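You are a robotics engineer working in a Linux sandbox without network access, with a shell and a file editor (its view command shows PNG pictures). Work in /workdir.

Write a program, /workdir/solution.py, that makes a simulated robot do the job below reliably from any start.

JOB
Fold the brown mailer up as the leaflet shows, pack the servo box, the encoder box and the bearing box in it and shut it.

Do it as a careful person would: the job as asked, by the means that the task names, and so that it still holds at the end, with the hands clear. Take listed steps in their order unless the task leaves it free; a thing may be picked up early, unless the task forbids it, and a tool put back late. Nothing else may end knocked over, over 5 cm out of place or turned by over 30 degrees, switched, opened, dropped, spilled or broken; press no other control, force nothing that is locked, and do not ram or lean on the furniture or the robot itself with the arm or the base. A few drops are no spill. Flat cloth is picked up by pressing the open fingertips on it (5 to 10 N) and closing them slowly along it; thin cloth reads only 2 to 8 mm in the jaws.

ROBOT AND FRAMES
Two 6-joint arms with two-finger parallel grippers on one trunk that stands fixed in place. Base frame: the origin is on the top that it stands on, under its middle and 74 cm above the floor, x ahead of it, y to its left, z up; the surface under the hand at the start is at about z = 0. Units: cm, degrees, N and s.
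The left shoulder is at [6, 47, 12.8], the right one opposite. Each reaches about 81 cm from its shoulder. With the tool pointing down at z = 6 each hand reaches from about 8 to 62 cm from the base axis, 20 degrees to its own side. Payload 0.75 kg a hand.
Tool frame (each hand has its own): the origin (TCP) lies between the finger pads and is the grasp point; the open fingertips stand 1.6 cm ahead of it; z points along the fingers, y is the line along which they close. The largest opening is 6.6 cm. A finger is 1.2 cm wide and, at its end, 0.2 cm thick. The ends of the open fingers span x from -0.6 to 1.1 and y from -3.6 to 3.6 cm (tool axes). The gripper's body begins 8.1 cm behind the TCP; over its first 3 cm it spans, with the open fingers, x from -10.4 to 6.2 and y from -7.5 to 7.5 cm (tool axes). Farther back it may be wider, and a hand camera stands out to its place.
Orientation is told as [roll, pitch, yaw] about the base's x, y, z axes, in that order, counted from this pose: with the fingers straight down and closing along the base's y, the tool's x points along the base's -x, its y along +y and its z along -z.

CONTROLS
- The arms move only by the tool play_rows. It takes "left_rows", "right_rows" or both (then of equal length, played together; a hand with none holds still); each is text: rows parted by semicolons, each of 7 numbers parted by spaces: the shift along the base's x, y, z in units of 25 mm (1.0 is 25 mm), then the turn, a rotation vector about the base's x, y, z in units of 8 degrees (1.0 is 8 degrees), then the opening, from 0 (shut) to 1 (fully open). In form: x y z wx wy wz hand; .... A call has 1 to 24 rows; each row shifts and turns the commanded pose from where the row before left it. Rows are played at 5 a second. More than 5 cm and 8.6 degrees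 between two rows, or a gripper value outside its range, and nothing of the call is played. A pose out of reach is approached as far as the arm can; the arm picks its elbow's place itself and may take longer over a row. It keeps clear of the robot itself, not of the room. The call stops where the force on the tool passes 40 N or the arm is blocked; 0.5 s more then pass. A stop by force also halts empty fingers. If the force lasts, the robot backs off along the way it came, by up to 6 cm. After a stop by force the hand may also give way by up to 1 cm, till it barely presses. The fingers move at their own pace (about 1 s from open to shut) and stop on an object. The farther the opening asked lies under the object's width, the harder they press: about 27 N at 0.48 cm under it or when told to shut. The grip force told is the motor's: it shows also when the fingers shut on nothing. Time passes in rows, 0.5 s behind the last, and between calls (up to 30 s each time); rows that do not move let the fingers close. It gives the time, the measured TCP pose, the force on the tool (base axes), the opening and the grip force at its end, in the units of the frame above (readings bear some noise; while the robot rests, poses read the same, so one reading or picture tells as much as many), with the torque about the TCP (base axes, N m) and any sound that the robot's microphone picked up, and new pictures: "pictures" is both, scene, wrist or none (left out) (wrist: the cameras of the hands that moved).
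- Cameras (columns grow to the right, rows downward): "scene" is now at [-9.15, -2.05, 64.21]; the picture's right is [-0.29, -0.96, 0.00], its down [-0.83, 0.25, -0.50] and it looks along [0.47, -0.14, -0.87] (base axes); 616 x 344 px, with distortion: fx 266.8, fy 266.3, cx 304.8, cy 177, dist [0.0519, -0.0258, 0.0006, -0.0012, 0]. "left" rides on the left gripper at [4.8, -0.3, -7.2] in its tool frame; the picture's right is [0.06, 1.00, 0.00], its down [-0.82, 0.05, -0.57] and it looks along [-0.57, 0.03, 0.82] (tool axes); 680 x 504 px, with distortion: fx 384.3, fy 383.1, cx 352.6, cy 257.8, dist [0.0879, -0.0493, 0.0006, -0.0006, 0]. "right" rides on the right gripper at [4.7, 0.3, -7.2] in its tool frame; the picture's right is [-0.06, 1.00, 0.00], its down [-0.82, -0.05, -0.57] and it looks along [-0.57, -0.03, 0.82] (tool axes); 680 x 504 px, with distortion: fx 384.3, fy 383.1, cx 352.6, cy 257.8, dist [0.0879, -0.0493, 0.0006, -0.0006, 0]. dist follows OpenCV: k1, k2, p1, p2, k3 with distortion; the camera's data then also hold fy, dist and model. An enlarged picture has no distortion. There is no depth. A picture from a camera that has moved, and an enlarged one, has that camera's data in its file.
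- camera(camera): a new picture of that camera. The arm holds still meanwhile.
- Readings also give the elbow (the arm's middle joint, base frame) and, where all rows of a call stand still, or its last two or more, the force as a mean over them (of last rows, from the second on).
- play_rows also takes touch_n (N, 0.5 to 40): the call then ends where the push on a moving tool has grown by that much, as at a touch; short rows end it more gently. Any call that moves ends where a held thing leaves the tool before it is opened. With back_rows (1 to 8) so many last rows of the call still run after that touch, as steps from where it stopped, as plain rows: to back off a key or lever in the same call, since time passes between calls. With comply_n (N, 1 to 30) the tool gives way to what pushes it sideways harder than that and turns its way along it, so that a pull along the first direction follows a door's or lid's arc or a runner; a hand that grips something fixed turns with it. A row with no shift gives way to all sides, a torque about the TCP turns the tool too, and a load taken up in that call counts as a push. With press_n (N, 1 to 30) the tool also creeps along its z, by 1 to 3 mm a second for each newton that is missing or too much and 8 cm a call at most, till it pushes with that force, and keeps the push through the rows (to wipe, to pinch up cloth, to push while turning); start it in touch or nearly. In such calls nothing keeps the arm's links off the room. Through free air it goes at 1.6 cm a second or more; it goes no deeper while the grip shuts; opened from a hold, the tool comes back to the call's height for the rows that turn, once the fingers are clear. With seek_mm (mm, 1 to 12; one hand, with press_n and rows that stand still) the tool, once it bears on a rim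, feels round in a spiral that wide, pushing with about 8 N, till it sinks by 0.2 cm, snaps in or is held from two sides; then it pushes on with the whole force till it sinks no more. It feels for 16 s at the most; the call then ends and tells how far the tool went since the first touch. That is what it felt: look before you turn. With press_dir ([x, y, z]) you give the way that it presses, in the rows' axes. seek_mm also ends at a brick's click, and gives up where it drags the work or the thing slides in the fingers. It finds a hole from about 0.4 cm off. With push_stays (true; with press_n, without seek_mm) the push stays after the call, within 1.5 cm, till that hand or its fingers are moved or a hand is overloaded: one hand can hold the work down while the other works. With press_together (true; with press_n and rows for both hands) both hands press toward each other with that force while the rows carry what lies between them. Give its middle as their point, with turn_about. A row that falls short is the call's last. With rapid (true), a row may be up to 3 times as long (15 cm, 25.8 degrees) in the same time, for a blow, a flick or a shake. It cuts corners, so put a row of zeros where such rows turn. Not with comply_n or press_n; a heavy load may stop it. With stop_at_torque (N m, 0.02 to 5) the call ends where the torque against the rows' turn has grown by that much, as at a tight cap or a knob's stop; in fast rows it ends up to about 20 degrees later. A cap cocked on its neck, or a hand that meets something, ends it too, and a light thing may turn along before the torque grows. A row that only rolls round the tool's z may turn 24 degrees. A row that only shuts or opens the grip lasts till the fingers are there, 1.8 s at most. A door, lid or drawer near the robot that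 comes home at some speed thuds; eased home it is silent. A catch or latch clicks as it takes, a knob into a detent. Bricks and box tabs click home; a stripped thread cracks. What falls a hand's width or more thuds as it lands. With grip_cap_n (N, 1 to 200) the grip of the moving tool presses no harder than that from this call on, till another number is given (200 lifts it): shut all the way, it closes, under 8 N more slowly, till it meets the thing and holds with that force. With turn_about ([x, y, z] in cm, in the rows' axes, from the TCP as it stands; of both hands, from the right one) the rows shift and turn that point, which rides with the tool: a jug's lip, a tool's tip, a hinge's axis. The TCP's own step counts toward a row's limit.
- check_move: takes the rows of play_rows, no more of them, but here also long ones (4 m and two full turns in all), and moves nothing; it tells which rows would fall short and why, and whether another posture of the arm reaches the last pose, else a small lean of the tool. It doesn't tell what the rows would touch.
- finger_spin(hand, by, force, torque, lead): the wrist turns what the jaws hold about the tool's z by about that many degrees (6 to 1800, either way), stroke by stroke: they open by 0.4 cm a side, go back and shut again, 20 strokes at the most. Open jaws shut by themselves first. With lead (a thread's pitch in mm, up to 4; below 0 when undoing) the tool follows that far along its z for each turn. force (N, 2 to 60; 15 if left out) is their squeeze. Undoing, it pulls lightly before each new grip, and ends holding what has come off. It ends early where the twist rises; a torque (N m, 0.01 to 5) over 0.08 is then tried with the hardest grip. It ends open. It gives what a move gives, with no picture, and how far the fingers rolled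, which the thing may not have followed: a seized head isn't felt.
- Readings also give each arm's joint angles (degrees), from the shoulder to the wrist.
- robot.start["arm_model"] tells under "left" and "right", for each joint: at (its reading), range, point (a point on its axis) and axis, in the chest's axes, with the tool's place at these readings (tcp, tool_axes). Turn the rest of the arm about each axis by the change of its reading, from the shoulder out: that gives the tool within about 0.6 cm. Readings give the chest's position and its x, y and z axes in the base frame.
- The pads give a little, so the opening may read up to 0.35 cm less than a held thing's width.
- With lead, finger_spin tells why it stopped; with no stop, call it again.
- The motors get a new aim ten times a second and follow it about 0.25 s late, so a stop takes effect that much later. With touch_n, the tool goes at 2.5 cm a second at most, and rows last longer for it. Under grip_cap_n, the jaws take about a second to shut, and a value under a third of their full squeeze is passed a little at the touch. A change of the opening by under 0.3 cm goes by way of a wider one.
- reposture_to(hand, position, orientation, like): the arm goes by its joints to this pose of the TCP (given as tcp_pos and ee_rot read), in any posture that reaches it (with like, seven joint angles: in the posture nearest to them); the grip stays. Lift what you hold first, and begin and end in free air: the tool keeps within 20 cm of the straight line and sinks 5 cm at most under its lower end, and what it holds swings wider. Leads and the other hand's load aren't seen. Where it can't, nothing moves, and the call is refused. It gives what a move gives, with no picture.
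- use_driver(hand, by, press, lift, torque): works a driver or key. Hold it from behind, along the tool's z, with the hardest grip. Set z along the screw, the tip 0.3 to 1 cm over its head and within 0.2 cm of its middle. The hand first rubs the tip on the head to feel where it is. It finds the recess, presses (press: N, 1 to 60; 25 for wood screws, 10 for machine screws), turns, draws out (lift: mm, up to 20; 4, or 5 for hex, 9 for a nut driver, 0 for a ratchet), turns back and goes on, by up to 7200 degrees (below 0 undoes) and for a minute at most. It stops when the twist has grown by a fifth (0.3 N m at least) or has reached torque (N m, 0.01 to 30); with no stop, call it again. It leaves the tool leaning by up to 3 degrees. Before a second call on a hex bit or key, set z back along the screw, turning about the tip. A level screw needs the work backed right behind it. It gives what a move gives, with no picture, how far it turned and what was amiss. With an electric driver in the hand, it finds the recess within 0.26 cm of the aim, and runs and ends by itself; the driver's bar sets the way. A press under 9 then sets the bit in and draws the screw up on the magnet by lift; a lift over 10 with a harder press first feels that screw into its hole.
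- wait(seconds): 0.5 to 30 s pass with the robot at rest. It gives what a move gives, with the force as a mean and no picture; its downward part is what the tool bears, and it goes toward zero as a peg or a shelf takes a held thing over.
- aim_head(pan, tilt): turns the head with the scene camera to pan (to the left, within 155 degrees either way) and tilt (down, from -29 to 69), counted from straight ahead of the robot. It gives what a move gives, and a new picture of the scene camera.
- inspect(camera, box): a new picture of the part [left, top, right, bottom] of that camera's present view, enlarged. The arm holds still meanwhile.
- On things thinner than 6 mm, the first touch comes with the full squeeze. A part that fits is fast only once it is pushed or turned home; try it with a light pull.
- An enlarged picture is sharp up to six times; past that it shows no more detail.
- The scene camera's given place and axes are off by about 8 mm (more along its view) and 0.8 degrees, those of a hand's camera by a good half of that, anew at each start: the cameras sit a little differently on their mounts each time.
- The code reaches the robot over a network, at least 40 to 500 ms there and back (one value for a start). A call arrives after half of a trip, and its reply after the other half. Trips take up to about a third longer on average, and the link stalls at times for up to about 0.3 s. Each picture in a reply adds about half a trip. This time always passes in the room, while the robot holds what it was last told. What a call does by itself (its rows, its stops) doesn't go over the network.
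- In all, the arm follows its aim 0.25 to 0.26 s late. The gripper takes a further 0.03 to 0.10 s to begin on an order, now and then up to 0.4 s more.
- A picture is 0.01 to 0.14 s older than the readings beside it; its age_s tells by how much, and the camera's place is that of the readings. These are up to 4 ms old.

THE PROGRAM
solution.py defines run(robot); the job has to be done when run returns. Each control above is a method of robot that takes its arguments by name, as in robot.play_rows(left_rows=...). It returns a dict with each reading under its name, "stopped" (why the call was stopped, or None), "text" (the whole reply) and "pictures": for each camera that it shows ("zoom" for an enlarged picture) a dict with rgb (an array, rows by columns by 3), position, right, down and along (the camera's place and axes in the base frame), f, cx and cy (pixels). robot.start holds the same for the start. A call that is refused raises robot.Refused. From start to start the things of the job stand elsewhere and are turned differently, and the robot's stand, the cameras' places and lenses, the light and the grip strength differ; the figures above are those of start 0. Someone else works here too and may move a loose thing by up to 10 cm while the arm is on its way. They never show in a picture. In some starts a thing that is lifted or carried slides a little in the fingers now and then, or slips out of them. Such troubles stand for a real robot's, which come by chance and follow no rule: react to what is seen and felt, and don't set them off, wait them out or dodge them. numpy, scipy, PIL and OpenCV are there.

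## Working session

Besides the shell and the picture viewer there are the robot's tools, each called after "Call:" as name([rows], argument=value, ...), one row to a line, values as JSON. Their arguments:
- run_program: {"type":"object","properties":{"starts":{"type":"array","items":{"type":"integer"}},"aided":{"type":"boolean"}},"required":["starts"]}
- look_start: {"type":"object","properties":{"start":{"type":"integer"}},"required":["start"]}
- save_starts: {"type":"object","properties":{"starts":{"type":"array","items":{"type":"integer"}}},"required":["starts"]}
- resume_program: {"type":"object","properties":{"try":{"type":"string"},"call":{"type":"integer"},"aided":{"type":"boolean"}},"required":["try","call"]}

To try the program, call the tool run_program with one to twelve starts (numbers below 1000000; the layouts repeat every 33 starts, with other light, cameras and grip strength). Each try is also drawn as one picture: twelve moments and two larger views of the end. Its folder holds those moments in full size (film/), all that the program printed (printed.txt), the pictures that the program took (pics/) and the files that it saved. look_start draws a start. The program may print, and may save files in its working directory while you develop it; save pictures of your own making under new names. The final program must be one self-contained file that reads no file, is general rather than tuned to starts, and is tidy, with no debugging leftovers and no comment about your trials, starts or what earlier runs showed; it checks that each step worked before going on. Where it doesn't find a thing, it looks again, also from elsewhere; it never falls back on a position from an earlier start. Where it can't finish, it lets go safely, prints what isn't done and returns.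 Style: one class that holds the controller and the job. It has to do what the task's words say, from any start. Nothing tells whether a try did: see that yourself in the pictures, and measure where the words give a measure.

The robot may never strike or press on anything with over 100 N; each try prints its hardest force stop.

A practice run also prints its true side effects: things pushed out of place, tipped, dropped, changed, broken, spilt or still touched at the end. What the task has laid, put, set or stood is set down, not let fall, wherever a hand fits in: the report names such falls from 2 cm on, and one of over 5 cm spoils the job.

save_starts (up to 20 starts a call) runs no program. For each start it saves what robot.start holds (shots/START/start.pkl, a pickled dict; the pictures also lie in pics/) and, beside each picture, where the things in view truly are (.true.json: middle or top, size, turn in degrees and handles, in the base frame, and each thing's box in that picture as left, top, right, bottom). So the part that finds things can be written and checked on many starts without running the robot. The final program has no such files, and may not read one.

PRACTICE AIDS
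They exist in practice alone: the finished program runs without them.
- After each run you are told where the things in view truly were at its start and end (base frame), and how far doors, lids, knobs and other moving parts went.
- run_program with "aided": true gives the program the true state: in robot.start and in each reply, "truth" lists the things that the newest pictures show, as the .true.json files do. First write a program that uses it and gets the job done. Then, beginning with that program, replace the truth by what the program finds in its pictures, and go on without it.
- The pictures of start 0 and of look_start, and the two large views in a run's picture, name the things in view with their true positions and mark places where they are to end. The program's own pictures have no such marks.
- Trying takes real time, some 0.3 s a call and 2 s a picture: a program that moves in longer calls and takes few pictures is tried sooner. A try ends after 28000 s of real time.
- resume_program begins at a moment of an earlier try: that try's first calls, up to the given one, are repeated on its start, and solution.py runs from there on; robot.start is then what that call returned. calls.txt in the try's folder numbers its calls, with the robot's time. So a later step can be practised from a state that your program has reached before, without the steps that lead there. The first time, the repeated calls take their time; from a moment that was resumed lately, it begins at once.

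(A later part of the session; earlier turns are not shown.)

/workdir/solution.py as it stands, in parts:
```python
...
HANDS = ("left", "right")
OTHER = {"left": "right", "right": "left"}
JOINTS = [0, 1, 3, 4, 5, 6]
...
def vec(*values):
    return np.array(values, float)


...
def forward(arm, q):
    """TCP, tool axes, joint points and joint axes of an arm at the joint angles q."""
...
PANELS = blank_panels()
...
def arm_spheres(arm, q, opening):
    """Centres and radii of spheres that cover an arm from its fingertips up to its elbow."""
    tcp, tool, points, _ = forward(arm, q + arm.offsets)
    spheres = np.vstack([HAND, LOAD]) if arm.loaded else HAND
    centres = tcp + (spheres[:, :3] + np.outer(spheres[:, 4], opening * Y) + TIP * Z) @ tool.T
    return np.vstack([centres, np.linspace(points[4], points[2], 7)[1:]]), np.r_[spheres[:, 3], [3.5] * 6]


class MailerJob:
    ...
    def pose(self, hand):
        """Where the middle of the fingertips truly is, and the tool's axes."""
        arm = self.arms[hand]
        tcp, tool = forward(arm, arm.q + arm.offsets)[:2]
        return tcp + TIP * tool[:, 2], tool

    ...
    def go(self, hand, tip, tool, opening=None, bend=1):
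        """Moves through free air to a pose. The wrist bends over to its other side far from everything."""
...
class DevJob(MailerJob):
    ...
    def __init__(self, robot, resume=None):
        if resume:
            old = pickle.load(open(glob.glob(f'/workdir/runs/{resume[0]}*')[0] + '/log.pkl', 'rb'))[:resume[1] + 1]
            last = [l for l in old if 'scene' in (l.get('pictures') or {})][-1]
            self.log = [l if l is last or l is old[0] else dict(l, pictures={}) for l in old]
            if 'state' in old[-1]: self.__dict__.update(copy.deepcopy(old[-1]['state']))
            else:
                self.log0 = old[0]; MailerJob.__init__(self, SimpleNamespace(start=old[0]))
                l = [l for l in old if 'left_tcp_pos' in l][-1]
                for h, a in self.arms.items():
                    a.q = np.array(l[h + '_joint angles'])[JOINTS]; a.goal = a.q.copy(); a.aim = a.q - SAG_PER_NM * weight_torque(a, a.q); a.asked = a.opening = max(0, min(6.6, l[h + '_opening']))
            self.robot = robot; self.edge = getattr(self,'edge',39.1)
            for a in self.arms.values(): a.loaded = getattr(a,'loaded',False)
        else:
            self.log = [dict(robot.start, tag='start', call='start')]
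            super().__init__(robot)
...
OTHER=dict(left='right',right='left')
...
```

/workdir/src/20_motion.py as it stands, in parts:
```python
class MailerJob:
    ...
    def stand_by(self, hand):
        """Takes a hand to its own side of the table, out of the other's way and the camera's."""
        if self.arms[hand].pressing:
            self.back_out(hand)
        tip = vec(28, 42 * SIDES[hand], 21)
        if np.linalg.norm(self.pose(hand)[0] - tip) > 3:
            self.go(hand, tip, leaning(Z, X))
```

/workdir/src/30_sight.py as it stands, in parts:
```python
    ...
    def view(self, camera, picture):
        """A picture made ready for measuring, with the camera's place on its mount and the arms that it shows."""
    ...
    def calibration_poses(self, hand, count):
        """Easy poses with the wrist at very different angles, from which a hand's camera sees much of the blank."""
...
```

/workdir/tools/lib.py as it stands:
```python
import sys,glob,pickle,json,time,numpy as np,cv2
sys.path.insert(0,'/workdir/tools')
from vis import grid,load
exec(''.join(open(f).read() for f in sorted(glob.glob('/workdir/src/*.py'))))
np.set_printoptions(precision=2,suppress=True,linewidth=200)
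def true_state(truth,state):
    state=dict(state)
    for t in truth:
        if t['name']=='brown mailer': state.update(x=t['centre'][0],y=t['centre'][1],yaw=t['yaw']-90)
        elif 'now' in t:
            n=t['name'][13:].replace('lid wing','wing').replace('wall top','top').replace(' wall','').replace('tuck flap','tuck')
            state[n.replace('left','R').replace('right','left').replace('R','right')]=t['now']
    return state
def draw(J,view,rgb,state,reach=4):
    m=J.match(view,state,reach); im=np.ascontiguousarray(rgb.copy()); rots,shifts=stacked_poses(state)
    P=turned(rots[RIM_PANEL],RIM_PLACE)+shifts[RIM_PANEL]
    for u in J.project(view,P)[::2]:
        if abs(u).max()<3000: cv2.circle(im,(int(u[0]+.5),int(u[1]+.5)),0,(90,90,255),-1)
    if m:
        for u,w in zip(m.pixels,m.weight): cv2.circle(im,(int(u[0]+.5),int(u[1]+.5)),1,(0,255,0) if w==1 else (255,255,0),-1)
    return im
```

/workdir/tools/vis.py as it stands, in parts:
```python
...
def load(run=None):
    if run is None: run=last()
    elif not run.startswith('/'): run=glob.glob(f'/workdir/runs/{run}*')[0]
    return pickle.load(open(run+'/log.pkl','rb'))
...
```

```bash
        for _ in range(4):
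            self.move("right", (vec(*place[:2], depth),), step=0.3)
            miss = self.pose("right")[0][2] - wanted
            if miss < 0.1:
                break
            depth -= min(0.6, 1.5 * miss)
        self.move("left", self.scoop_pose(12.5, 0.7), step=0.7)
        self.move("right", (place + Z,), step=0.4)
        self.move("right", (place + 4 * Z,), free=True)
        self.state["back"] = 12
        self.pin("right", (0, 4), leaning(self.way(0.55, -0.45, 0.7), self.way(1, 0.5, 0)), 3)
        self.move("left", self.fork_pose(14), step=0.7)
        self.move("left", *map(self.fork_pose, steps(14, 120, 5)), step=1)
        self.call("wait", seconds=20)
        self.move("left", *map(self.fork_pose, steps(120, 52, 10)), step=1.5)
        tip = self.goal("left")[0]
        self.move("left", (tip + self.way(0, 12, 1.5),), (tip + self.way(-6, 16, 8),), free=True)
        self.back_out("right", 3)

    def back_wall_pose(self, angle):
        """The shut left hand behind the back wall."""
        *shaft, housing, y = between(angle, (52, -0.25, 0.95, 0.2, -0.2, 9.3), (65, -0.3, 0.94, 0.15, -0.3, 9.3),
                                     (78, -0.4, 0.9, 0.15, -0.5, 9.3), (90, -0.55, 0.8, 0.2, -0.5, 9),
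                                     (100, -0.65, 0.7, 0.3, -0.3, 6), (112, -0.65, 0.65, 0.4, 0, 2),
                                     (140, -0.55, 0.62, 0.55, 0, 2))
        return self.round_crease("back", 6.5, angle, y), leaning(self.way(*shaft), self.way(housing, 0, 1)), 0

    def fold_back_wall(self, angle):
        """Folds the raised back wall far over, from behind."""
        if self.state["x"] > self.edge - 8:
            self.drag({"right": (0, 0)}, self.edge - 9.6, WALL_WORK_Y)
        self.pin("right", (2.5, -16), self.slant("right", 80, 48, 30), 4)
        start = self.state["back"] - 10
        tip, tool, _ = self.back_wall_pose(start)
        self.go("left", tip + self.way(0, 13, 2), tool, 0, bend=-1)
        self.move("left", (tip + self.way(0, 10, 0),), free=True)
        self.move("left", (tip,), step=1.5)
        self.overfold("left", self.back_wall_pose, start, angle, 25, lambda: self.locate({"back": (angle - 12, 10)}))
        tip = self.goal("left")[0]
        self.move("left", (tip + self.way(-2, 10, 0),), (tip + self.way(-2, 16, 3),), free=True)

    def front_wall_pose(self, angle):
        """The shut right hand before the front wall."""
        shaft = between(angle, (80, 0.5, -0.7, 0.52), (100, 0.45, -0.6, 0.66))
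        return self.round_crease("front", 5.6, angle, 8.5), leaning(self.way(*shaft), self.way(0, 1, 1)), 0

    def fold_front_wall(self, angle):
        """Hooks the front wall from below where it overhangs the table, and folds it far over."""
        self.pin("left", (-1.5, 16.3), self.slant("left", 85, 58, 90), 5)
        start = max(self.state["front"] - 25, 0)
        tip, tool, _ = self.front_wall_pose(start)
        if start < 15:
            self.go("right", self.at(15.8, 8.5, 8), tool, 0)
            self.move("right", (self.at(15.8, 8.5, 0),), (self.at(15.3, 8.5, -2.8),), free=True)
            self.move("right", (self.at(12.6, 8.5, -2.5),), (self.at(12.3, 8.5, 0),), step=0.5)
        else:
            self.go("right", tip + self.way(4, -2, 3), tool, 0)
        self.overfold("right", self.front_wall_pose, start, angle, 25, lambda: self.locate({"front": (angle - 12, 1)}))
        self.back_out("right", 8)

    def raise_walls(self):
        """Step 2 of the leaflet: the back wall and the front wall stand up."""
        def measure_back(expected):
            ears = {f"{hand} back ear": (-15 * (expected > 70), 15) for hand in HANDS}
            self.locate({"back": (expected, 20), **ears}, [dict(back=angle) for angle in (0, 25, 45, 65, 80, 100)])

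        def measure_front():
            ears = {f"{hand} front ear": (-20, 15) for hand in HANDS}
            self.locate({"front": (88, 20), **ears}, [dict(front=angle) for angle in (0, 30, 55, 75, 100)],
                        "right", self.at(6, -7, 3))

        self.ensure("lift the back wall", lambda: self.state["back"] > 35, self.lift_back_wall, lambda: measure_back(55))
        for wall, fold, measure in (("back", self.fold_back_wall, lambda: measure_back(88)),
                                    ("front", self.fold_front_wall, measure_front)):
            angles = iter((153, 159, 163))
            self.ensure(f"fold the {wall} wall up", lambda: self.state[wall] > 84, lambda: fold(next(angles)), measure)

    # ---------------------------------------------------------------- ears and side walls

    def fold_ear(self, hand, wall):
        """Folds one ear far in, pushing it from the side."""
        name, side, ahead = f"{hand} {wall} ear", SIDES[hand], 1 if wall == "front" else -1
        leans, start = self.state[wall], min(self.state[name], 0) - 24

        def pose_at(angle):
            state = {**self.state, name: angle, wall: np.interp(angle, (0, 40, 100, 150), (leans, 90, 90, 84))}
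            bearing = np.interp(angle, (-60, -20, 20, 90, 150), (55, 65, 70, 85, 105) if ahead > 0 else (110, 100, 95, 85, 62))
            return on_panel(state, name, ahead * (WALL_X + 3), side * (EAR_Y + 5), -0.7), self.slant(hand, bearing, 40, 90), 0

        tip, tool, _ = pose_at(start)
        outward = self.way(-ahead * sin(start + 24), side * cos(start + 24), 0)
        self.go(hand, tip + 4 * outward + 8 * Z, tool, 0)
        self.move(hand, (tip + 4 * outward + Z,), (tip + 3 * outward,), free=True)
        self.move(hand, (tip,), step=1)
        self.overfold(hand, pose_at, start, 150, 20)
        tip = self.goal(hand)[0]
        self.move(hand, (tip + self.way(0, 4 * side, 2),), (tip + self.way(0, 8 * side, 8),), free=True)
        self.state[name] = 90

    def pin_floor(self, hand):
        self.pin(hand, (0.5, 4 * SIDES[hand]), self.slant(hand, 60, 72, 135), 11)

    def measure_end(self, hand):
        """Measures the walls and the ears at one end of the mailer."""
        ears = [f"{hand} {wall} ear" for wall in WALLS]
        self.locate({**{wall: (self.state[wall], 10) for wall in WALLS}, **{ear: (self.state[ear], 20) for ear in ears}},
                    [{ear: angle} for ear in ears for angle in (-40, -10, 30, 60, 90)], hand, self.at(0, 10 * SIDES[hand], 3))

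    def fold_ears(self):
        """Step 3 of the leaflet: the four ears turn in."""
        def fold(hand):
            self.pin_floor(OTHER[hand])
            for wall in WALLS:
                if self.state[f"{hand} {wall} ear"] < 65:
                    self.fold_ear(hand, wall)

        self.carry(self.edge - 4.2, 0, 3, within=1.5)
        for hand in HANDS:
            self.ensure(f"fold the {hand} ears in", lambda: all(self.state[f"{hand} {wall} ear"] > 65 for wall in WALLS),
                        lambda: fold(hand), lambda: self.measure_end(hand))

    def square_wall(self, wall):
        """Pushes the front or back wall upright again, after its ears have pulled it outward."""
        ahead = 1 if wall == "front" else -1
        tool = self.slant("right", 65, 35, 90) if wall == "front" else self.slant("right", 100, 20, -30)
        self.go("right", self.at(ahead * 10.5, -19, 10 if wall == "front" else 7), tool, 0)
        self.move("right", (self.at(ahead * 10.5, -14, 5),), (self.at(ahead * 10.5, -9.3, 5),), free=True)
        self.move("right", (self.at(ahead * 6.9, -9.3, 5),), step=0.5)
        self.call("wait", seconds=10)
        self.move("right", (self.at(ahead * 10, -9.3, 5),), step=0.3)
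        self.move("right", (self.at(ahead * 10, -14, 5),), (self.at(ahead * 8, -22, 8),), free=True)
        self.state[wall] = 90

    def side_pose(self, hand, angle):
        """The shut hand outside a side wall that is still straight."""
        radius, x, bearing, elevation = between(angle, (0, 13.4, 5.2, 50, 25), (25, 13.2, 4.5, 55, 22),
                                                (50, 12.3, 2.5, 80, 15), (70, 11, 1, 90, 15), (90, 9.6, 1, 90, 15))
        y, z = SIDE_Y + radius * cos(angle) + 0.4 * sin(angle), CARD / 2 + radius * sin(angle) - 0.4 * cos(angle)
        return self.at(x, SIDES[hand] * y, z), self.slant(hand, bearing, elevation, 90), 0

    def roll_pose(self, hand, angle):
        """One finger keeps the outer wall upright while the other turns the inner wall over by an angle."""
        top = vec(SIDE_Y - 0.66 * sin(angle / 2), 7.48 + 0.66 * cos(angle / 2))
        inner = top + 4.5 * vec(-sin(angle), cos(angle)) + 0.2 * vec(cos(angle), sin(angle))
        elevation = np.interp(angle, (0, 45, 90, 120, 135), (14, 32, 62, 84, 90))
        opening = np.clip((11 - inner[0]) / sin(elevation), 0, 6.5)
        y, z = inner + opening / 2 * vec(sin(elevation), -cos(elevation))
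        return self.at(1, SIDES[hand] * y, z), self.slant(hand, 90, elevation, 90), opening

    def roll_side(self, hand):
        """Raises a side wall, rolls its inner half over the ears and presses its tabs into the floor."""
        side, other = SIDES[hand], OTHER[hand]
        self.carry(self.edge - 4.2, 0, -3 * side)
        self.pin(other, (1, -3 * side), self.slant(other, 60, 80, 150), 12)
        raised, rolled = self.state[f"{hand} outer"], self.state[f"{hand} top"] + self.state[f"{hand} inner"]
        if rolled > 50:
            start = min(rolled - 40, 90)
            tip, tool, opening = self.roll_pose(hand, start)
            self.go(hand, tip + self.way(0, 9 * side, 1), tool, opening)
        else:
            if raised < 30:
                self.go(hand, self.at(9, 27 * side, 8), self.side_pose(hand, 0)[1], 0)
                self.move(hand, (self.at(9, 27 * side, 0),), (self.at(8.3, 26.5 * side, -2.6),), free=True)
                self.move(hand, (self.at(5.3, 24.3 * side, -2.6),), (self.at(5.2, 24.2 * side, 0),), step=0.6)
            else:
                self.go(hand, *self.side_pose(hand, raised - 15))
            self.move(hand, *(self.side_pose(hand, a) for a in steps(raised - 15 if raised >= 30 else 0, 80, 5)), step=1.2)
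            start = 0
            tip, tool, opening = self.roll_pose(hand, start)
            self.move(hand, *[(tip + self.way(0, 1.5 * side, 0), tool, opening)] * 2, step=1)
        self.move(hand, (tip,), *(self.roll_pose(hand, angle) for angle in steps(start, 145, 5)), step=1)
        tool = self.slant(hand, 90, 90, 90)
        self.move(hand, (self.at(1, 9.3 * side, 1.5), tool, 3.9), step=0.5)
        self.move(hand, *((self.at(1, y * side, z), tool, opening) for y, z, opening in
                          ((9.7, 1.6, 3), (10.1, 1.7, 2), (10.4, 1.9, 1), (10.5, 2, 0), (10.5, 2, 0))), step=0.3)
        self.move(hand, (self.at(1, 10.5 * side, 0.7),), (self.at(1, 10.5 * side, 1.5),), step=0.2)
        for opening in (0.6, 1.0, 1.4, 4):
            self.move(hand, (None, None, opening))
        self.move(hand, (self.at(1.5, 10.5 * side, 7),), (self.at(2.5, 10.5 * side, 10),), free=True)
        self.state.update({f"{hand} outer": 90, f"{hand} top": 80, f"{hand} inner": 98})
        self.stand_by(other)
        self.locate()
        self.lock_side(hand)

    def lock_side(self, hand):
        """Presses on a rolled side wall's top, which clicks its tabs home."""
        self.press({hand: (self.at(2, 10.4 * SIDES[hand], 7.75), self.slant(hand, 60, 82, 150))}, 10, 2.5, give=0.6)
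        self.back_out(hand, 3)

    def measure_side(self, hand):
        names = [f"{hand} {part}" for part in ("outer", "top", "inner")]
        guesses = [dict(zip(names, angles)) for angles in ((0, 0, 0), (40, 0, 0), (45, 25, 25), (55, 55, 60), (80, 65, 80))]
        self.locate(dict(zip(names, ((90, 15), (82, 8), (97, 15)))), guesses, hand, self.at(0, 11 * SIDES[hand], 4))

    def raise_sides(self):
        """Steps 4 and 5 of the leaflet: the side walls stand up, and roll over the ears till their tabs lock."""
        self.pin_floor("left")
        for wall in ("front", "back"):
            self.square_wall(wall)
        self.measure_end("right")
        for hand in ("right", "left"):
            clicks = self.clicks

            def is_rolled():
                return self.state[f"{hand} outer"] > 84 and self.state[f"{hand} top"] + self.state[f"{hand} inner"] > 168

            self.ensure(f"lock the {hand} side wall", lambda: is_rolled() and self.clicks >= clicks + 2,
                        lambda: self.lock_side(hand) if is_rolled() else self.roll_side(hand),
                        lambda: self.measure_side(hand), tries=4)
        self.state.update({name: 90 for name in PANELS if name.endswith("ear")}, front=90, back=91)

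    # ---------------------------------------------------------------- the lid

    def wing_pose(self, hand, angle):
        """The open hand beside the lid, with its front fingertip outside a wing that stands at an angle."""
        x, y, opening = between(angle, (-25, -2.5, 5, 6.6), (0, 2.6, 5, 6.6), (30, 4.8, 4.2, 6.6), (60, 5.6, 2.2, 6.6),
                                (90, 5, -0.4, 6.4), (120, 4.3, -2.6, 5), (150, 2.6, -4, 3.1), (180, 0.4, -4.7, 1))
        tool = self.slant(hand, np.interp(angle, (0, 90), (100, 90)), 20, 180)
        forward_way = tool[:, 1] * np.sign(tool[:, 1] @ self.way(1, 0, 0))
        return self.at(x - WALL_X, SIDES[hand] * (WING_Y + y), 13) - opening / 2 * forward_way, tool, opening

    def fold_wing(self, hand, angle):
        outward = self.way(0, SIDES[hand], 0)
        tip, tool, _ = self.wing_pose(hand, -25)
        self.go(hand, tip + 6 * outward + 2 * Z, tool, FULL_OPENING)
        self.move(hand, (tip + 3 * outward,), free=True)
        self.move(hand, (tip,), *(self.wing_pose(hand, a) for a in steps(-25, angle, 10)), step=1)
        self.call("wait", seconds=20)
        self.move(hand, *(self.wing_pose(hand, a) for a in steps(angle, 70, 10)), step=1)
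        tip = self.goal(hand)[0]
        self.move(hand, (tip + 4 * outward,), (tip + 8 * outward + 3 * Z,), free=True)

    def tuck_pose(self, angle, opening=0, distance=0):
        """The right hand on the tuck flap, or a distance back from it, when the flap stands at an angle."""
        state = {**self.state, "tuck": angle}
        rot = panel_pose(state, "tuck")[0]
        shaft = rot @ unit([-1, -1, 0])
        return on_panel(state, "tuck", TUCK_X - 1.3, -5) + distance * shaft, leaning(shaft, -rot[:, 0]), opening

    def fold_tuck(self):
        start = self.state["tuck"]
        self.go("right", *self.tuck_pose(start, 4, 12))
        self.move("right", self.tuck_pose(start, 4, 8), free=True)
        self.move("right", self.tuck_pose(start, 4), step=1.2)
        self.move("right", (None, None, 0))
        self.move("right", *map(self.tuck_pose, steps(start, 112, 5)), step=1)
        self.call("wait", seconds=10)
        self.move("right", *map(self.tuck_pose, steps(112, 62, 5)), step=1)
        self.move("right", (None, None, 3))
        self.move("right", self.tuck_pose(62, 3, 11), step=1.5)

    def fold_lid_flaps(self):
        """Step 6 of the leaflet: the lid's two wings and its tuck flap turn in."""
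        def steady(hand):
            if hand == "left":
                self.carry(27, -4, -20, within=2)
                self.pin("right", (2, -1), self.slant("right", 60, 80, 150), 12)
            else:
                self.carry(26, 2, 20, within=2)
                self.pin("left", (2, 4.5), self.slant("left", 30, 76, 150), 10)

        def fold_wing(hand):
            name, angles = f"{hand} wing", iter((155, 163, 170))
            self.ensure(f"fold the {name} in", lambda: self.state[name] > 88.5,
                        lambda: (steady(hand), self.fold_wing(hand, next(angles))),
                        lambda: self.locate({name: (93, 15), "lid": (0, 3)}, [{name: angle} for angle in (0, 40, 70, 85, 105)],
                                            hand, self.at(-2, 9 * SIDES[hand], 14)))

        fold_wing("left")
        self.ensure("fold the tuck flap", lambda: self.state["tuck"] > 45, lambda: (steady("right"), self.fold_tuck()),
                    lambda: self.locate({"tuck": (60, 20), "lid": (0, 3)}, [dict(tuck=angle) for angle in (0, 30, 80)]))
        fold_wing("right")

    def corner_pose(self, lid, tuck, slope=None, on_lid=False):
        """The right hand astride the tuck's crease, one fingertip on the lid and one on the tuck.

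        With a slope for the line between the fingertips, the hand is wide open and only one of them touches.
        """
        state = {**self.state, "back": 90, "lid": lid, "tuck": tuck}
        rear, front = on_panel(state, "lid", TUCK_X + 4.3, 0, -0.25), on_panel(state, "tuck", TUCK_X - 4.3, 0, -0.25)
        span = front - rear if slope is None else FULL_OPENING * self.way(cos(slope), 0, sin(slope))
        right = self.way(0, -1, 0)
        tool = leaning(cos(14) * np.cross(right, unit(span)) + sin(14) * right, -right)
        return (rear + span / 2 if on_lid else front - span / 2), tool, min(np.linalg.norm(span), FULL_OPENING)

    def lower_lid(self):
        """With the left hand behind the mailer, the right one bends the tuck in, leads it inside and presses the lid home."""
        self.carry(*PACKING_PLACE, within=1.5)
        stop = self.at(-7.1, 0, 4.5)
        self.go("left", stop + self.way(-3.5, 12, 3), self.slant("left", 122, 26, 95), 0)
        self.move("left", (stop + self.way(-2, 3, 0),), (stop + self.way(-1.2, 0, 0),), free=True)
        self.move("left", (stop,), step=0.4)
        self.locate()
        lid, tuck = self.state["lid"], self.state["tuck"]
        tip, tool, opening = self.corner_pose(lid, tuck, 0)
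        self.go("right", tip + 4.5 * Z, tool, opening)
        self.move("right", (tip + 2 * Z,), free=True)
        lag = np.zeros(3)
        for leg in ([(lid, tuck, 0), (4, 70, 0), (8, 78, 0), (14, 85, 0), (20, 90, 0)], [(27, 93, 0), (35, 95, 0), (42, 97, -1)],
                    [(45, 102), (48, 110), (50, 116)], [(54, 117), (57, 117)], [(61, 117), (66, 114)],
                    [(68, 110, -24, True), (71, 105, -12, True), (76, 100, -2, True)], [(85, 95, 6, True), (95, 90, 10, True)]):
            poses = [self.corner_pose(*angles) for angles in leg]
            self.move("right", *((tip + lag, tool, opening) for tip, tool, opening in poses), step=0.6)
            lag += 0.6 * (poses[-1][0] - self.pose("right")[0])
        self.call("wait", seconds=20)
        self.move("right", (self.goal("right")[0] + 3 * Z,), step=0.3)
        self.state.update(lid=91, tuck=89)
        self.back_out("right", 6)
        self.move("left", (stop + self.way(-2, 3, 0),), (stop + self.way(-3.5, 12, 3),), free=True)

    def shut(self):
        """Step 7 of the leaflet: the lid shuts with its wings and its tuck inside."""
        def measure():
            self.stand_by("left")
            guesses = [dict(lid=lid, tuck=tuck) for lid, tuck in ((0, 62), (20, 65), (38, 68), (56, 55), (70, 102), (80, 97))]
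            self.locate({"lid": (91, 15), "tuck": (89, 15)}, guesses, "right", self.at(3, -3, 7))

        self.ensure("shut the lid", lambda: self.state["lid"] > 86 and self.state["tuck"] > 80, self.lower_lid, measure)
E
cat > src/50_boxes.py <<'E'

    # ---------------------------------------------------------------- the small boxes

    def spot_boxes(self, names):
        """The places of small boxes on the table. One that the scene camera misses is sought by the hands."""
        view, found = self.look("scene"), {}
        middle, half = ((self.edge - 12) / 2, 0), ((self.edge + 12) / 2, 60)
        for name in names:
            found[name] = self.spot_box(view, name, middle, half)
            for hand, x, y in [] if found[name] else [(hand, x, y) for y in (24, 44) for x in (28, 10) for hand in HANDS]:
                if (x, y) != (10, 44):
                    ways = [vec(0.3, 0, 1), vec(0, 0.3, 1), vec(0, -0.3, 1), vec(0.5, -0.3 * SIDES[hand], 1)]
                    found[name] = self.spot_box(self.peer(hand, vec(x, y * SIDES[hand], 0), ways, 34), name, middle, half)
                    self.stand_by(hand)
                if found[name]:
                    break
            if not found[name]:
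                raise RuntimeError(f"the {name} is not found")
        return found

    def grasp_pose(self, hand, box, leans):
        """The easiest pose for taking a box by its long sides, with the hand leaning along it."""
        tip = box.place + 0.55 * Z
        tools = [(lean, leaning(cos(lean) * Z + sin(lean) * heading + sway * np.cross(Z, heading), heading), sway)
                 for heading in (turn(Z, box.yaw + half_turn) @ X for half_turn in (0, 180))
                 for lean in leans for sway in (0, -0.14, 0.14)]
        _, tool, _ = max(tools, key=lambda t: min(self.ease(hand, tip + 2 * Z, t[1], FULL_OPENING), 3)
                         - abs(t[0]) / 60 - 4 * abs(t[2]) - np.linalg.norm(to_rotvec(t[1] @ leaning(Z, X).T)) / 400)
        return tip, tool

    def pick(self, hand, name, box, leans):
        """Picks a box up, looking again on the way down in case it has been moved."""
        tip, tool = self.grasp_pose(hand, box, leans)
        self.go(hand, tip + 11 * Z, tool, FULL_OPENING)
        for height in (11, 3.5):
            for _ in range(3):
                self.move(hand, (tip + height * Z, tool), free=True)
                seen = self.spot_box(self.look(hand), name, box.place, (12, 12))
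                if seen is None:
                    raise RuntimeError(f"the {name} is no longer where it was")
                moved, twist = np.linalg.norm(seen.place - box.place), (seen.yaw - box.yaw + 90) % 180 - 90
                box, tip, tool = seen, seen.place + 0.55 * Z, turn(Z, twist) @ tool
                if moved < 1.5 and abs(twist) < 10:
                    break
                tip, tool = self.grasp_pose(hand, box, leans)
                self.go(hand, tip + 7 * Z, tool)
        self.move(hand, (tip + 2.5 * Z, tool), free=True)
        self.move(hand, (tip,), step=0.7)
        self.move(hand, (tip, tool, 0))
        if abs(self.arms[hand].opening - BOXES[name].width) > 0.7:
            self.move(hand, (tip, tool, FULL_OPENING))
            raise RuntimeError(f"the {name} is not between the fingers")
        self.arms[hand].loaded = True
        self.move(hand, (tip + 4.5 * Z,), step=1.5, free=True)
        return tool

    def set_down(self, hand, tip, spare):
        """Lowers the box in a hand to a place and opens the fingers by some way."""
        arm = self.arms[hand]
        if arm.opening < 2:
            arm.loaded = False
            raise RuntimeError("the box has slipped from the fingers")
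        self.move(hand, (tip + 1.2 * Z,), step=1.2)
        self.move(hand, (tip,), step=0.4)
        arm.loaded = False
        self.move(hand, (None, None, min(arm.opening + spare, FULL_OPENING)))

    def set_down_anywhere(self, hand):
        """Puts a carried box down below the hand, or beside the mailer if that is in the way."""
        arm = self.arms[hand]
        tip, tool = self.pose(hand)
        if arm.opening < 2:
            arm.loaded = False
            return
        if tip[2] > 3 and (tip[0] > self.edge - 4 or cdist([tip[:2]], self.rim()[:, :2]).min() < 7):
            tip = vec(24, 32 * SIDES[hand], 6)
            self.go(hand, tip, tool)
        self.set_down(hand, vec(*tip[:2], 0.6 if tip[2] > 3 else tip[2]), 2)

    def clear_table(self):
        """Moves the boxes that lie where the blank will be worked on to the table's front corners."""
        def is_aside(box):
            return box.place[0] > 17 and (box.place[1] > 38 or box.place[1] < -49)

        def move_one():
            name = max((name for name in boxes if not is_aside(boxes[name])), key=lambda name: boxes[name].place[0])
            hand = "left" if boxes[name].place[1] > 0 else "right"
            taken = [box.place for other, box in boxes.items() if other != name] + list(self.rim())
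            places = [vec(x, y, 0) for x, y in PARKING_PLACES if y * SIDES[hand] > 0]
            place = max(places, key=lambda place: min(cdist([place], taken).min(), 8.5))
            tool = self.pick(hand, name, boxes[name], (0, 15, -15, 30, -30))
            heading = np.degrees(np.arctan2(tool[0, 1], -tool[1, 1]))
            turns = [turn(Z, yaw - heading) @ tool for yaw in range(0, 360, 180)]
            tool = max(turns, key=lambda axes: self.ease(hand, place + 2.5 * Z, axes, FULL_OPENING))
            self.go(hand, place + 5 * Z, tool)
            self.set_down(hand, place + 0.55 * Z, 1.5)
            self.back_out(hand, 6)
            self.stand_by(hand)

        def measure():
            boxes.update(self.spot_boxes(BOXES))
            self.locate()

        boxes = self.spot_boxes(BOXES)
        self.ensure("clear the boxes away", lambda: all(map(is_aside, boxes.values())), move_one, measure, tries=7)

    def stow(self, name):
        """Picks a box up and lays it in its place on the mailer's floor, coming in under the tuck flap."""
        box, slot = self.spot_boxes([name])[name], BOXES[name]
        hand = "left" if box.place[1] > self.state["y"] else "right"
        self.stand_by(OTHER[hand])
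        self.pick(hand, name, box, (16,))
        tool = leaning(self.way(sin(16), -sin(slot.lean), cos(16)), self.way(1, 0, 0))
        tip = self.at(0.5, slot.slot, 0.85 + 0.02 * abs(slot.lean))
        way_in = [self.at(5.5, 18 * SIDES[hand], 11), self.at(5.5, 6 * SIDES[hand], 10), tip + self.way(1.5, 0, 9), tip + 7 * Z]
        self.go(hand, way_in[0], tool)
        self.move(hand, *zip(way_in[1:]), free=True)
        self.set_down(hand, tip, 0.8)
        self.move(hand, *zip(way_in[:1:-1]), step=1.5)
        self.note_packed(self.look(hand))
        self.move(hand, *zip(way_in[1::-1]), free=True)
        self.stand_by(hand)

    def note_packed(self, view):
        """Notes the boxes that a view shows on the mailer's floor."""
        for name in BOXES:
            box = self.spot_box(view, name, self.at(0, 0, 0), (7, 11), CARD)
            if box and np.all(np.abs((box.place - self.at(0, 0, 0)) @ turn(Z, self.state["yaw"])) < (5, 8.5, 1)):
                self.packed.add(name)

    def pack(self):
        """Lays the three boxes side by side in the mailer."""
        def measure(name):
            self.locate()
            if name not in self.packed:
                self.note_packed(self.peer("left", self.at(0, 0, 0), [self.way(0.45, 0.3, 1), self.way(0.4, 0.5, 1)], 24))
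                self.stand_by("left")

        self.carry(*PACKING_PLACE, within=1.5)
        self.stand_by("right")
        for name in BOXES:
            self.ensure(f"pack the {name}", lambda: name in self.packed, lambda: self.stow(name), lambda: measure(name), tries=4)

    # ---------------------------------------------------------------- the job

    def prepare(self):
        for _ in range(3):
            self.find_blank()
            if self.calibrate():
                return
        raise RuntimeError("the cameras do not agree on where the blank lies")

    def run(self):
        stages = [("finding the mailer", self.prepare), ("making room on the table", self.clear_table),
                  ("raising the front and back wall", self.raise_walls), ("folding the ears", self.fold_ears),
                  ("locking the side walls", self.raise_sides), ("folding the lid's flaps", self.fold_lid_flaps),
                  ("packing the boxes", self.pack), ("shutting the lid", self.shut)]
        try:
            while stages:
                stages[0][1]()
                stages.pop(0)
            print("The mailer is folded, packed and shut.")
        except RuntimeError as trouble:
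            print(f"Stopped, {trouble}. Not done: {', '.join(name for name, _ in stages)}.")
            self.let_go()
        for hand in HANDS:
            try:
                self.stand_by(hand)
            except RuntimeError as trouble:
                print(f"The {hand} hand stays where it is: {trouble}.")
E
cat > src/90_run.py <<'E'


def run(robot):
    MailerJob(robot).run()
E
python3 - <<'E'
s=open('/workdir/src/10_model.py').read()
s=s.replace('''BOXES = {''','''WALLS = ("back", "front")
WALL_WORK_Y = -16.5
PACKING_PLACE = (23, -3, 0)
PARKING_PLACES = [(28, 52), (28, 42.5), (20, 56), (28, -52), (20, -56)]
BOXES = {''')
open('/workdir/src/10_model.py','w').write(s)
s=open('/workdir/src/20_motion.py').read()
s=s.replace('self.packed = []','self.packed = set()\n        self.cameras, self.overview = {}, None')
open('/workdir/src/20_motion.py','w').write(s)
E
grep -n "heard" -r runs/045*/calls.txt runs/045*/printed.txt | head -3; python3 - <<'E'
import pickle
L=pickle.load(open('/workdir/runs/053_start1/log.pkl','rb'))
print([l['stopped'] for l in L if l.get('stopped')][-3:]); print([(k,l['heard']) for k,l in enumerate(L) if l.get('heard')])
E
```

```text
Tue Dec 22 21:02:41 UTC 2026
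runs/045_start1/printed.txt:7:  SOUND 281 heard click, click
runs/045_start1/printed.txt:10:['chest axes: [[1.0, 0.0, 0.0004], [0.0, 1.0, 0.0], [-0.0004, 0.0, 1.0]]', 'head pan, tilt: [0.0, 68.8]', 'heard: click, click']
['stopped in row 3 (right hand): the held thing left the tool; the commanded pose is now the measured one', 'stopped in row 2 (right hand): the held thing left the tool; the commanded pose is now the measured one', 'stopped in row 1 (right hand): the held thing left the tool; the commanded pose is now the measured one']
[(281, 'click, click'), (358, 'click, click')]
```

```bash
cd /workdir; df -h /workdir | tail -1; cat > tools/build.py <<'E'
"""build.py            -> final solution.py
   build.py dev [k=v]  -> with logging (resume=run:call, stop=stage number, do=python code)"""
import sys,glob
files=sorted(glob.glob('/workdir/src/*.py')); s=''.join(open(f).read() for f in files)
if len(sys.argv)>1: s+='\nOPT=%r\n'%dict(a.split('=',1) for a in sys.argv[2:])+open('/workdir/dev/logged.py').read()
compile(s,'solution.py','exec')
open('/workdir/solution.py','w').write(s)
E
cat > dev/logged.py <<'E'
import pickle, copy, glob, time, traceback, inspect as _ins
np.set_printoptions(precision=1, suppress=True, linewidth=200)
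def true_state(truth, state):
    state = dict(state)
    for t in truth:
        if t['name'] == 'brown mailer': state.update(x=t['centre'][0], y=t['centre'][1], yaw=(t['yaw'] + 90) % 360 - 180, tilt=t['tilt'])
        elif 'now' in t:
            n = t['name'][13:].replace('lid wing', 'wing').replace('wall top', 'top').replace(' wall', '').replace('tuck flap', 'tuck')
            state[n.replace('left', 'R').replace('right', 'left').replace('R', 'right')] = t['now']
    return state
def short(n): return n.replace('left ', 'L').replace('right ', 'R').replace(' ear', 'E')
class Logged(MailerJob):
    def __init__(self, robot):
        self.log, self.n, self.true, self.t0, self.stage, self.snaps, self.things = [], 0, {}, time.time(), 0, {}, {}
        self.out = open('trace.txt', 'w', buffering=1)
        if 'resume' in OPT:
            run, call = OPT['resume'].split(':')
            self.__dict__.update(pickle.load(open(glob.glob(f'/workdir/runs/{run}*')[0] + '/snaps.pkl', 'rb'))[int(call)]); self.robot = robot
        else: super().__init__(robot)
        self.start = {k: v for k, v in robot.start.items() if k != 'pictures'}
    def say(self, *a): print('#%d' % self.n, *a, file=self.out)
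    def snap(self):
        keep = {k: v for k, v in self.__dict__.items() if k not in ('robot', 'log', 'out', 'snaps', 't0', 'reply', 'cameras', 'overview', 'start')}
        lite = lambda v: SimpleNamespace(**{k: x for k, x in vars(v).items() if k != 'maps'})
        self.snaps[self.n] = dict(copy.deepcopy(keep), cameras={h: lite(v) for h, v in self.cameras.items()}, overview=self.overview and lite(self.overview))
    def call(self, name, **args):
        who = [f.function for f in _ins.stack(0)[1:9] if f.function not in ('call', 'play', 'move', '<lambda>', 'act', 'ensure', 'wrapped')][:2]
        try: r = super().call(name, **args)
        except RuntimeError as e: self.say('REFUSED', who, e); raise
        self.n += 1; self.true = true_state(r.get('truth', []), self.true)
        for t in r.get('truth', []):
            if t['name'].endswith('box'): self.things[t['name']] = t
        pics = {k: dict(p, rgb=cv2.imencode('.jpg', p['rgb'][..., ::-1], [cv2.IMWRITE_JPEG_QUALITY, 97, cv2.IMWRITE_JPEG_SAMPLING_FACTOR, cv2.IMWRITE_JPEG_SAMPLING_FACTOR_444])[1]) for k, p in (r.get('pictures') or {}).items()}
        self.log.append(dict(r, n=self.n, call=name, args=args, who=who, pictures=pics, state=dict(self.state), true=dict(self.true), arms={h: (a.q, a.goal, a.opening, a.offsets.copy()) for h, a in self.arms.items()}))
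        if r.get('stopped'): self.say('STOP', who, r['stopped'][8:85])
        if r.get('heard'): self.say('HEARD', r['heard'])
        for k in r:
            if 'reach' in k or 'short' in k: self.say('SHORT', who, k, str(r[k])[:90])
        return r
    def best_state(self, *a):
        r = super().best_state(*a); self.sup = r[1]; return r
    def locate(self, angles=None, *a, **k):
        try: super().locate(angles, *a, **k)
        finally:
            T = self.true; f = lambda n, p=0: '%s=%.*f' % (short(n), p, self.state[n]) + ('(%+.*f)' % (p, self.state[n] - T[n]) if n in T and abs(self.state[n] - T[n]) > (.25 if p else 1.5) else '')
            off = [f'{short(n)}!{T[n]:.0f}' for n in PANELS if n in T and n not in (angles or {}) and abs(T[n] - self.state[n]) > 9]
            self.say('  ', _ins.stack(0)[1].function[:9], f('x', 1), f('y', 1), f('yaw'), *[f(n) for n in angles or {}], *off, 'sup %.2f' % self.sup if self.sup < .85 else '', 'TILT %s' % T['tilt'] if T.get('tilt') else '')
            self.snap()
    def ensure(self, what, done, act, measure, **k):
        def wrapped():
            self.snap(); self.say(what, 't=%d real=%d' % (self.log[-1].get('time_s', 0) if self.log else 0, time.time() - self.t0))
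            try: act()
            except RuntimeError as e: self.say('TROUBLE', str(e)[:100], [f.name for f in traceback.extract_tb(e.__traceback__)][1:6]); raise
        super().ensure(what, done, wrapped, measure, **k)
    def calibrate(self):
        ok = super().calibrate(); T = self.true
        self.say('calibrated', ok, 'edge %.1f' % self.edge, vec(*(self.state[k] - T.get(k, 0) for k in ('x', 'y', 'yaw'))), *[a.offsets for a in self.arms.values()], 'real=%d' % (time.time() - self.t0)); return ok
    def spot_box(self, view, name, *a):
        b = super().spot_box(view, name, *a); t = self.things.get(name)
        if b and t and (np.linalg.norm(b.place[:2] - t['centre'][:2]) > .45 or abs((b.yaw - t['yaw'] + 180) % 360 - 180) > 3 or b.likeness < .65): self.say('  ', name, view.camera, 'err', b.place[:2] - t['centre'][:2], (b.yaw - t['yaw'] + 180) % 360 - 180, 'like %.2f' % b.likeness)
        return b
for k, name in enumerate(('prepare', 'clear_table', 'raise_walls', 'fold_ears', 'raise_sides', 'fold_lid_flaps', 'pack', 'shut')):
    def stage(self, k=k, name=name):
        if k < self.stage or k > int(OPT.get('stop', 99)): return
        self.stage = k; self.snap(); self.say('==', k, name); getattr(MailerJob, name)(self)
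    setattr(Logged, name, stage)
def run(robot):
    d = Logged(robot)
    try:
        if 'do' in OPT: exec(open(OPT['do']).read(), dict(globals(), d=d))
        else: d.run()
    except BaseException: d.say('CRASH', traceback.format_exc()[-900:]); raise
    finally:
        d.say('END', ' '.join('%s=%.0f' % (short(n), v) for n, v in d.true.items()), 'real=%d' % (time.time() - d.t0))
        pickle.dump(d.snaps, open('snaps.pkl', 'wb')); pickle.dump(d.log, open('log.pkl', 'wb'))
E
cat > tools/dry.py <<'E'
"""dry.py starts... : the whole job against a perfect robot and perfect outcomes (reach, planner, clearance)"""
exec(open('/workdir/tools/lib.py').read())
import os,inspect,traceback
EDGES=dict(enumerate((39.9,39.1,39.3,39.5,34.4,39.1,38.3,34.3,39.2,38.7,34,33.8,39.1,38.9,38.7,39.3,39.5,38.9,33.6,38.8)))
class Dry(MailerJob):
    def __init__(s,n):
        d=pickle.load(open(f'/workdir/shots/{n}/start.pkl','rb')); super().__init__(SimpleNamespace(start=d)); s.n=n; s.calls=s.pics=0; s.said=set()
        T=json.load(open(glob.glob(f'/workdir/shots/{n}/pics/*scene.true.json')[0])); s.T=T if isinstance(T,list) else T.get('things',T)
        s.boxes={t['name']:SimpleNamespace(place=vec(*t['centre'][:2],0),yaw=t['yaw']) for t in s.T if t['name'] in BOXES}
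    def who(s): return [f.function for f in inspect.stack(0)[2:9] if f.function not in('call','play','move','<lambda>','act','ensure')][:2]
    def call(s,name,**a):
        s.calls+=1
        if name=='reposture_to': s.arms[a['hand']].q=np.array(a['like'])[JOINTS]
        if name=='aim_head': return s.robot.start
    def look(s,c,box=None): s.pics+=1
    def look_at(s,p): s.pics+=1
    def play(s,paths,free=False,**o):
        for h,p in paths.items():
            a=s.arms[h]; qs=np.array([q for q,_ in p]); reach=max(np.linalg.norm(forward(a,q)[2][4]-a.points[1]) for q in qs); w=[]
            if reach>55.5: w+=['reach %.0f'%reach]
            if np.abs(qs[:,4]).min()<11.5: w+=['q4 %.0f'%np.abs(qs[:,4]).min()]
            if qs[:,2].max()>162: w+=['folded %.0f'%qs[:,2].max()]
            if np.abs(np.diff(np.vstack([a.q,qs]),axis=0)).max()>17: w+=['jump']
            b=s.arms[OTHER[h]]; C,R=arm_spheres(b,b.q,b.opening); g=m=99
            for q,op in p[::2]+p[-1:]:
                c,r=arm_spheres(a,q,op); g=min(g,(cdist(c,C)-R-r[:,None]).min()); m=min(m,(np.hypot(c[:,0],c[:,1])-r).min())
            if g<1 and len(paths)==1: w+=['hands %.1f'%g]
            if m<4: w+=['mast %.1f'%m]
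            if w and (h,*s.who()) not in s.said: s.said.add((h,*s.who())); print('  ',s.n,h,s.who(),*w,qs[-1].round())
            if os.environ.get('V'): print('     ',h,s.who(),len(p),qs[-1].round())
            a.q=a.goal=p[-1][0]; a.asked=a.opening=p[-1][1]
            if a.asked==0: a.opening=BOXES[s.held].width if a.loaded or 'pick' in s.who() else .3 if 'carry' in [f.function for f in inspect.stack(0)[:6]] else 0
        s.calls+=(len(p)+23)//24
    def prepare(s):
        s.cameras={h:s.view(h,s.robot.start['pictures'][h]) for h in HANDS}; s.state=true_state(s.T,s.state)
        for h in HANDS: s.stand_by(h)
        if os.environ.get('CAL'):
            for h in HANDS:
                for p in s.calibration_poses(h,9): s.go(h,*p,6.6)
                s.stand_by(h)
        s.edge=EDGES[s.n]
    def locate(s,angles=None,others=(),hand=None,target=None):
        s.best_state=lambda v,g,sp:(s.state,1); super().locate(angles,others,hand,target)
    def spot_boxes(s,names): s.pics+=1; return {n:s.boxes[n] for n in names}
    def spot_box(s,v,name,*a): return s.boxes[name]
    def pick(s,hand,name,*a): s.held=name; return super().pick(hand,name,*a)
    def set_down(s,hand,tip,*a):
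        super().set_down(hand,tip,*a); y=s.pose(hand)[1][:,1]; s.boxes[s.held]=SimpleNamespace(place=tip*vec(1,1,0),yaw=np.degrees(np.arctan2(y[1],y[0]))+90)
    def lock_side(s,h): super().lock_side(h); s.clicks+=2
    def ensure(s,what,done,act,measure,**k):
        def w():
            try: act()
            except RuntimeError as e: print('  ',s.n,'TROUBLE',what,e,[f.name for f in traceback.extract_tb(e.__traceback__)][1:6]); raise
        super().ensure(what,done,w,measure,**k)
for n in map(int,sys.argv[1:]):
    t=time.time(); J=Dry(n); J.run(); print(n,'calls',J.calls,'pics',J.pics,'%.0fs'%(time.time()-t),flush=True)
E
CAL=1 python3 tools/dry.py 1 2>&1 | cut -c1-200 | head -50
```

```text
/dev/vda        252G  2.4G   79G   3% /
   1 right ['go', 'fold_front_wall'] reach 56 [ 26.  50.  57.  57.  90. -85.]
   1 right ['fold_front_wall', 'w'] reach 56 [ 26.  59.  60.  58.  83. -95.]
   1 TROUBLE move the mailer the front wall is not between the fingers ['act']
move the mailer: the front wall is not between the fingers
   1 TROUBLE move the mailer the front wall is not between the fingers ['act']
move the mailer: the front wall is not between the fingers
   1 TROUBLE move the mailer the front wall is not between the fingers ['act']
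move the mailer: the front wall is not between the fingers
Stopped, could not move the mailer. Not done: folding the ears, locking the side walls, folding the lid's flaps, packing the boxes, shutting the lid.
1 calls 165 pics 24 9s
```

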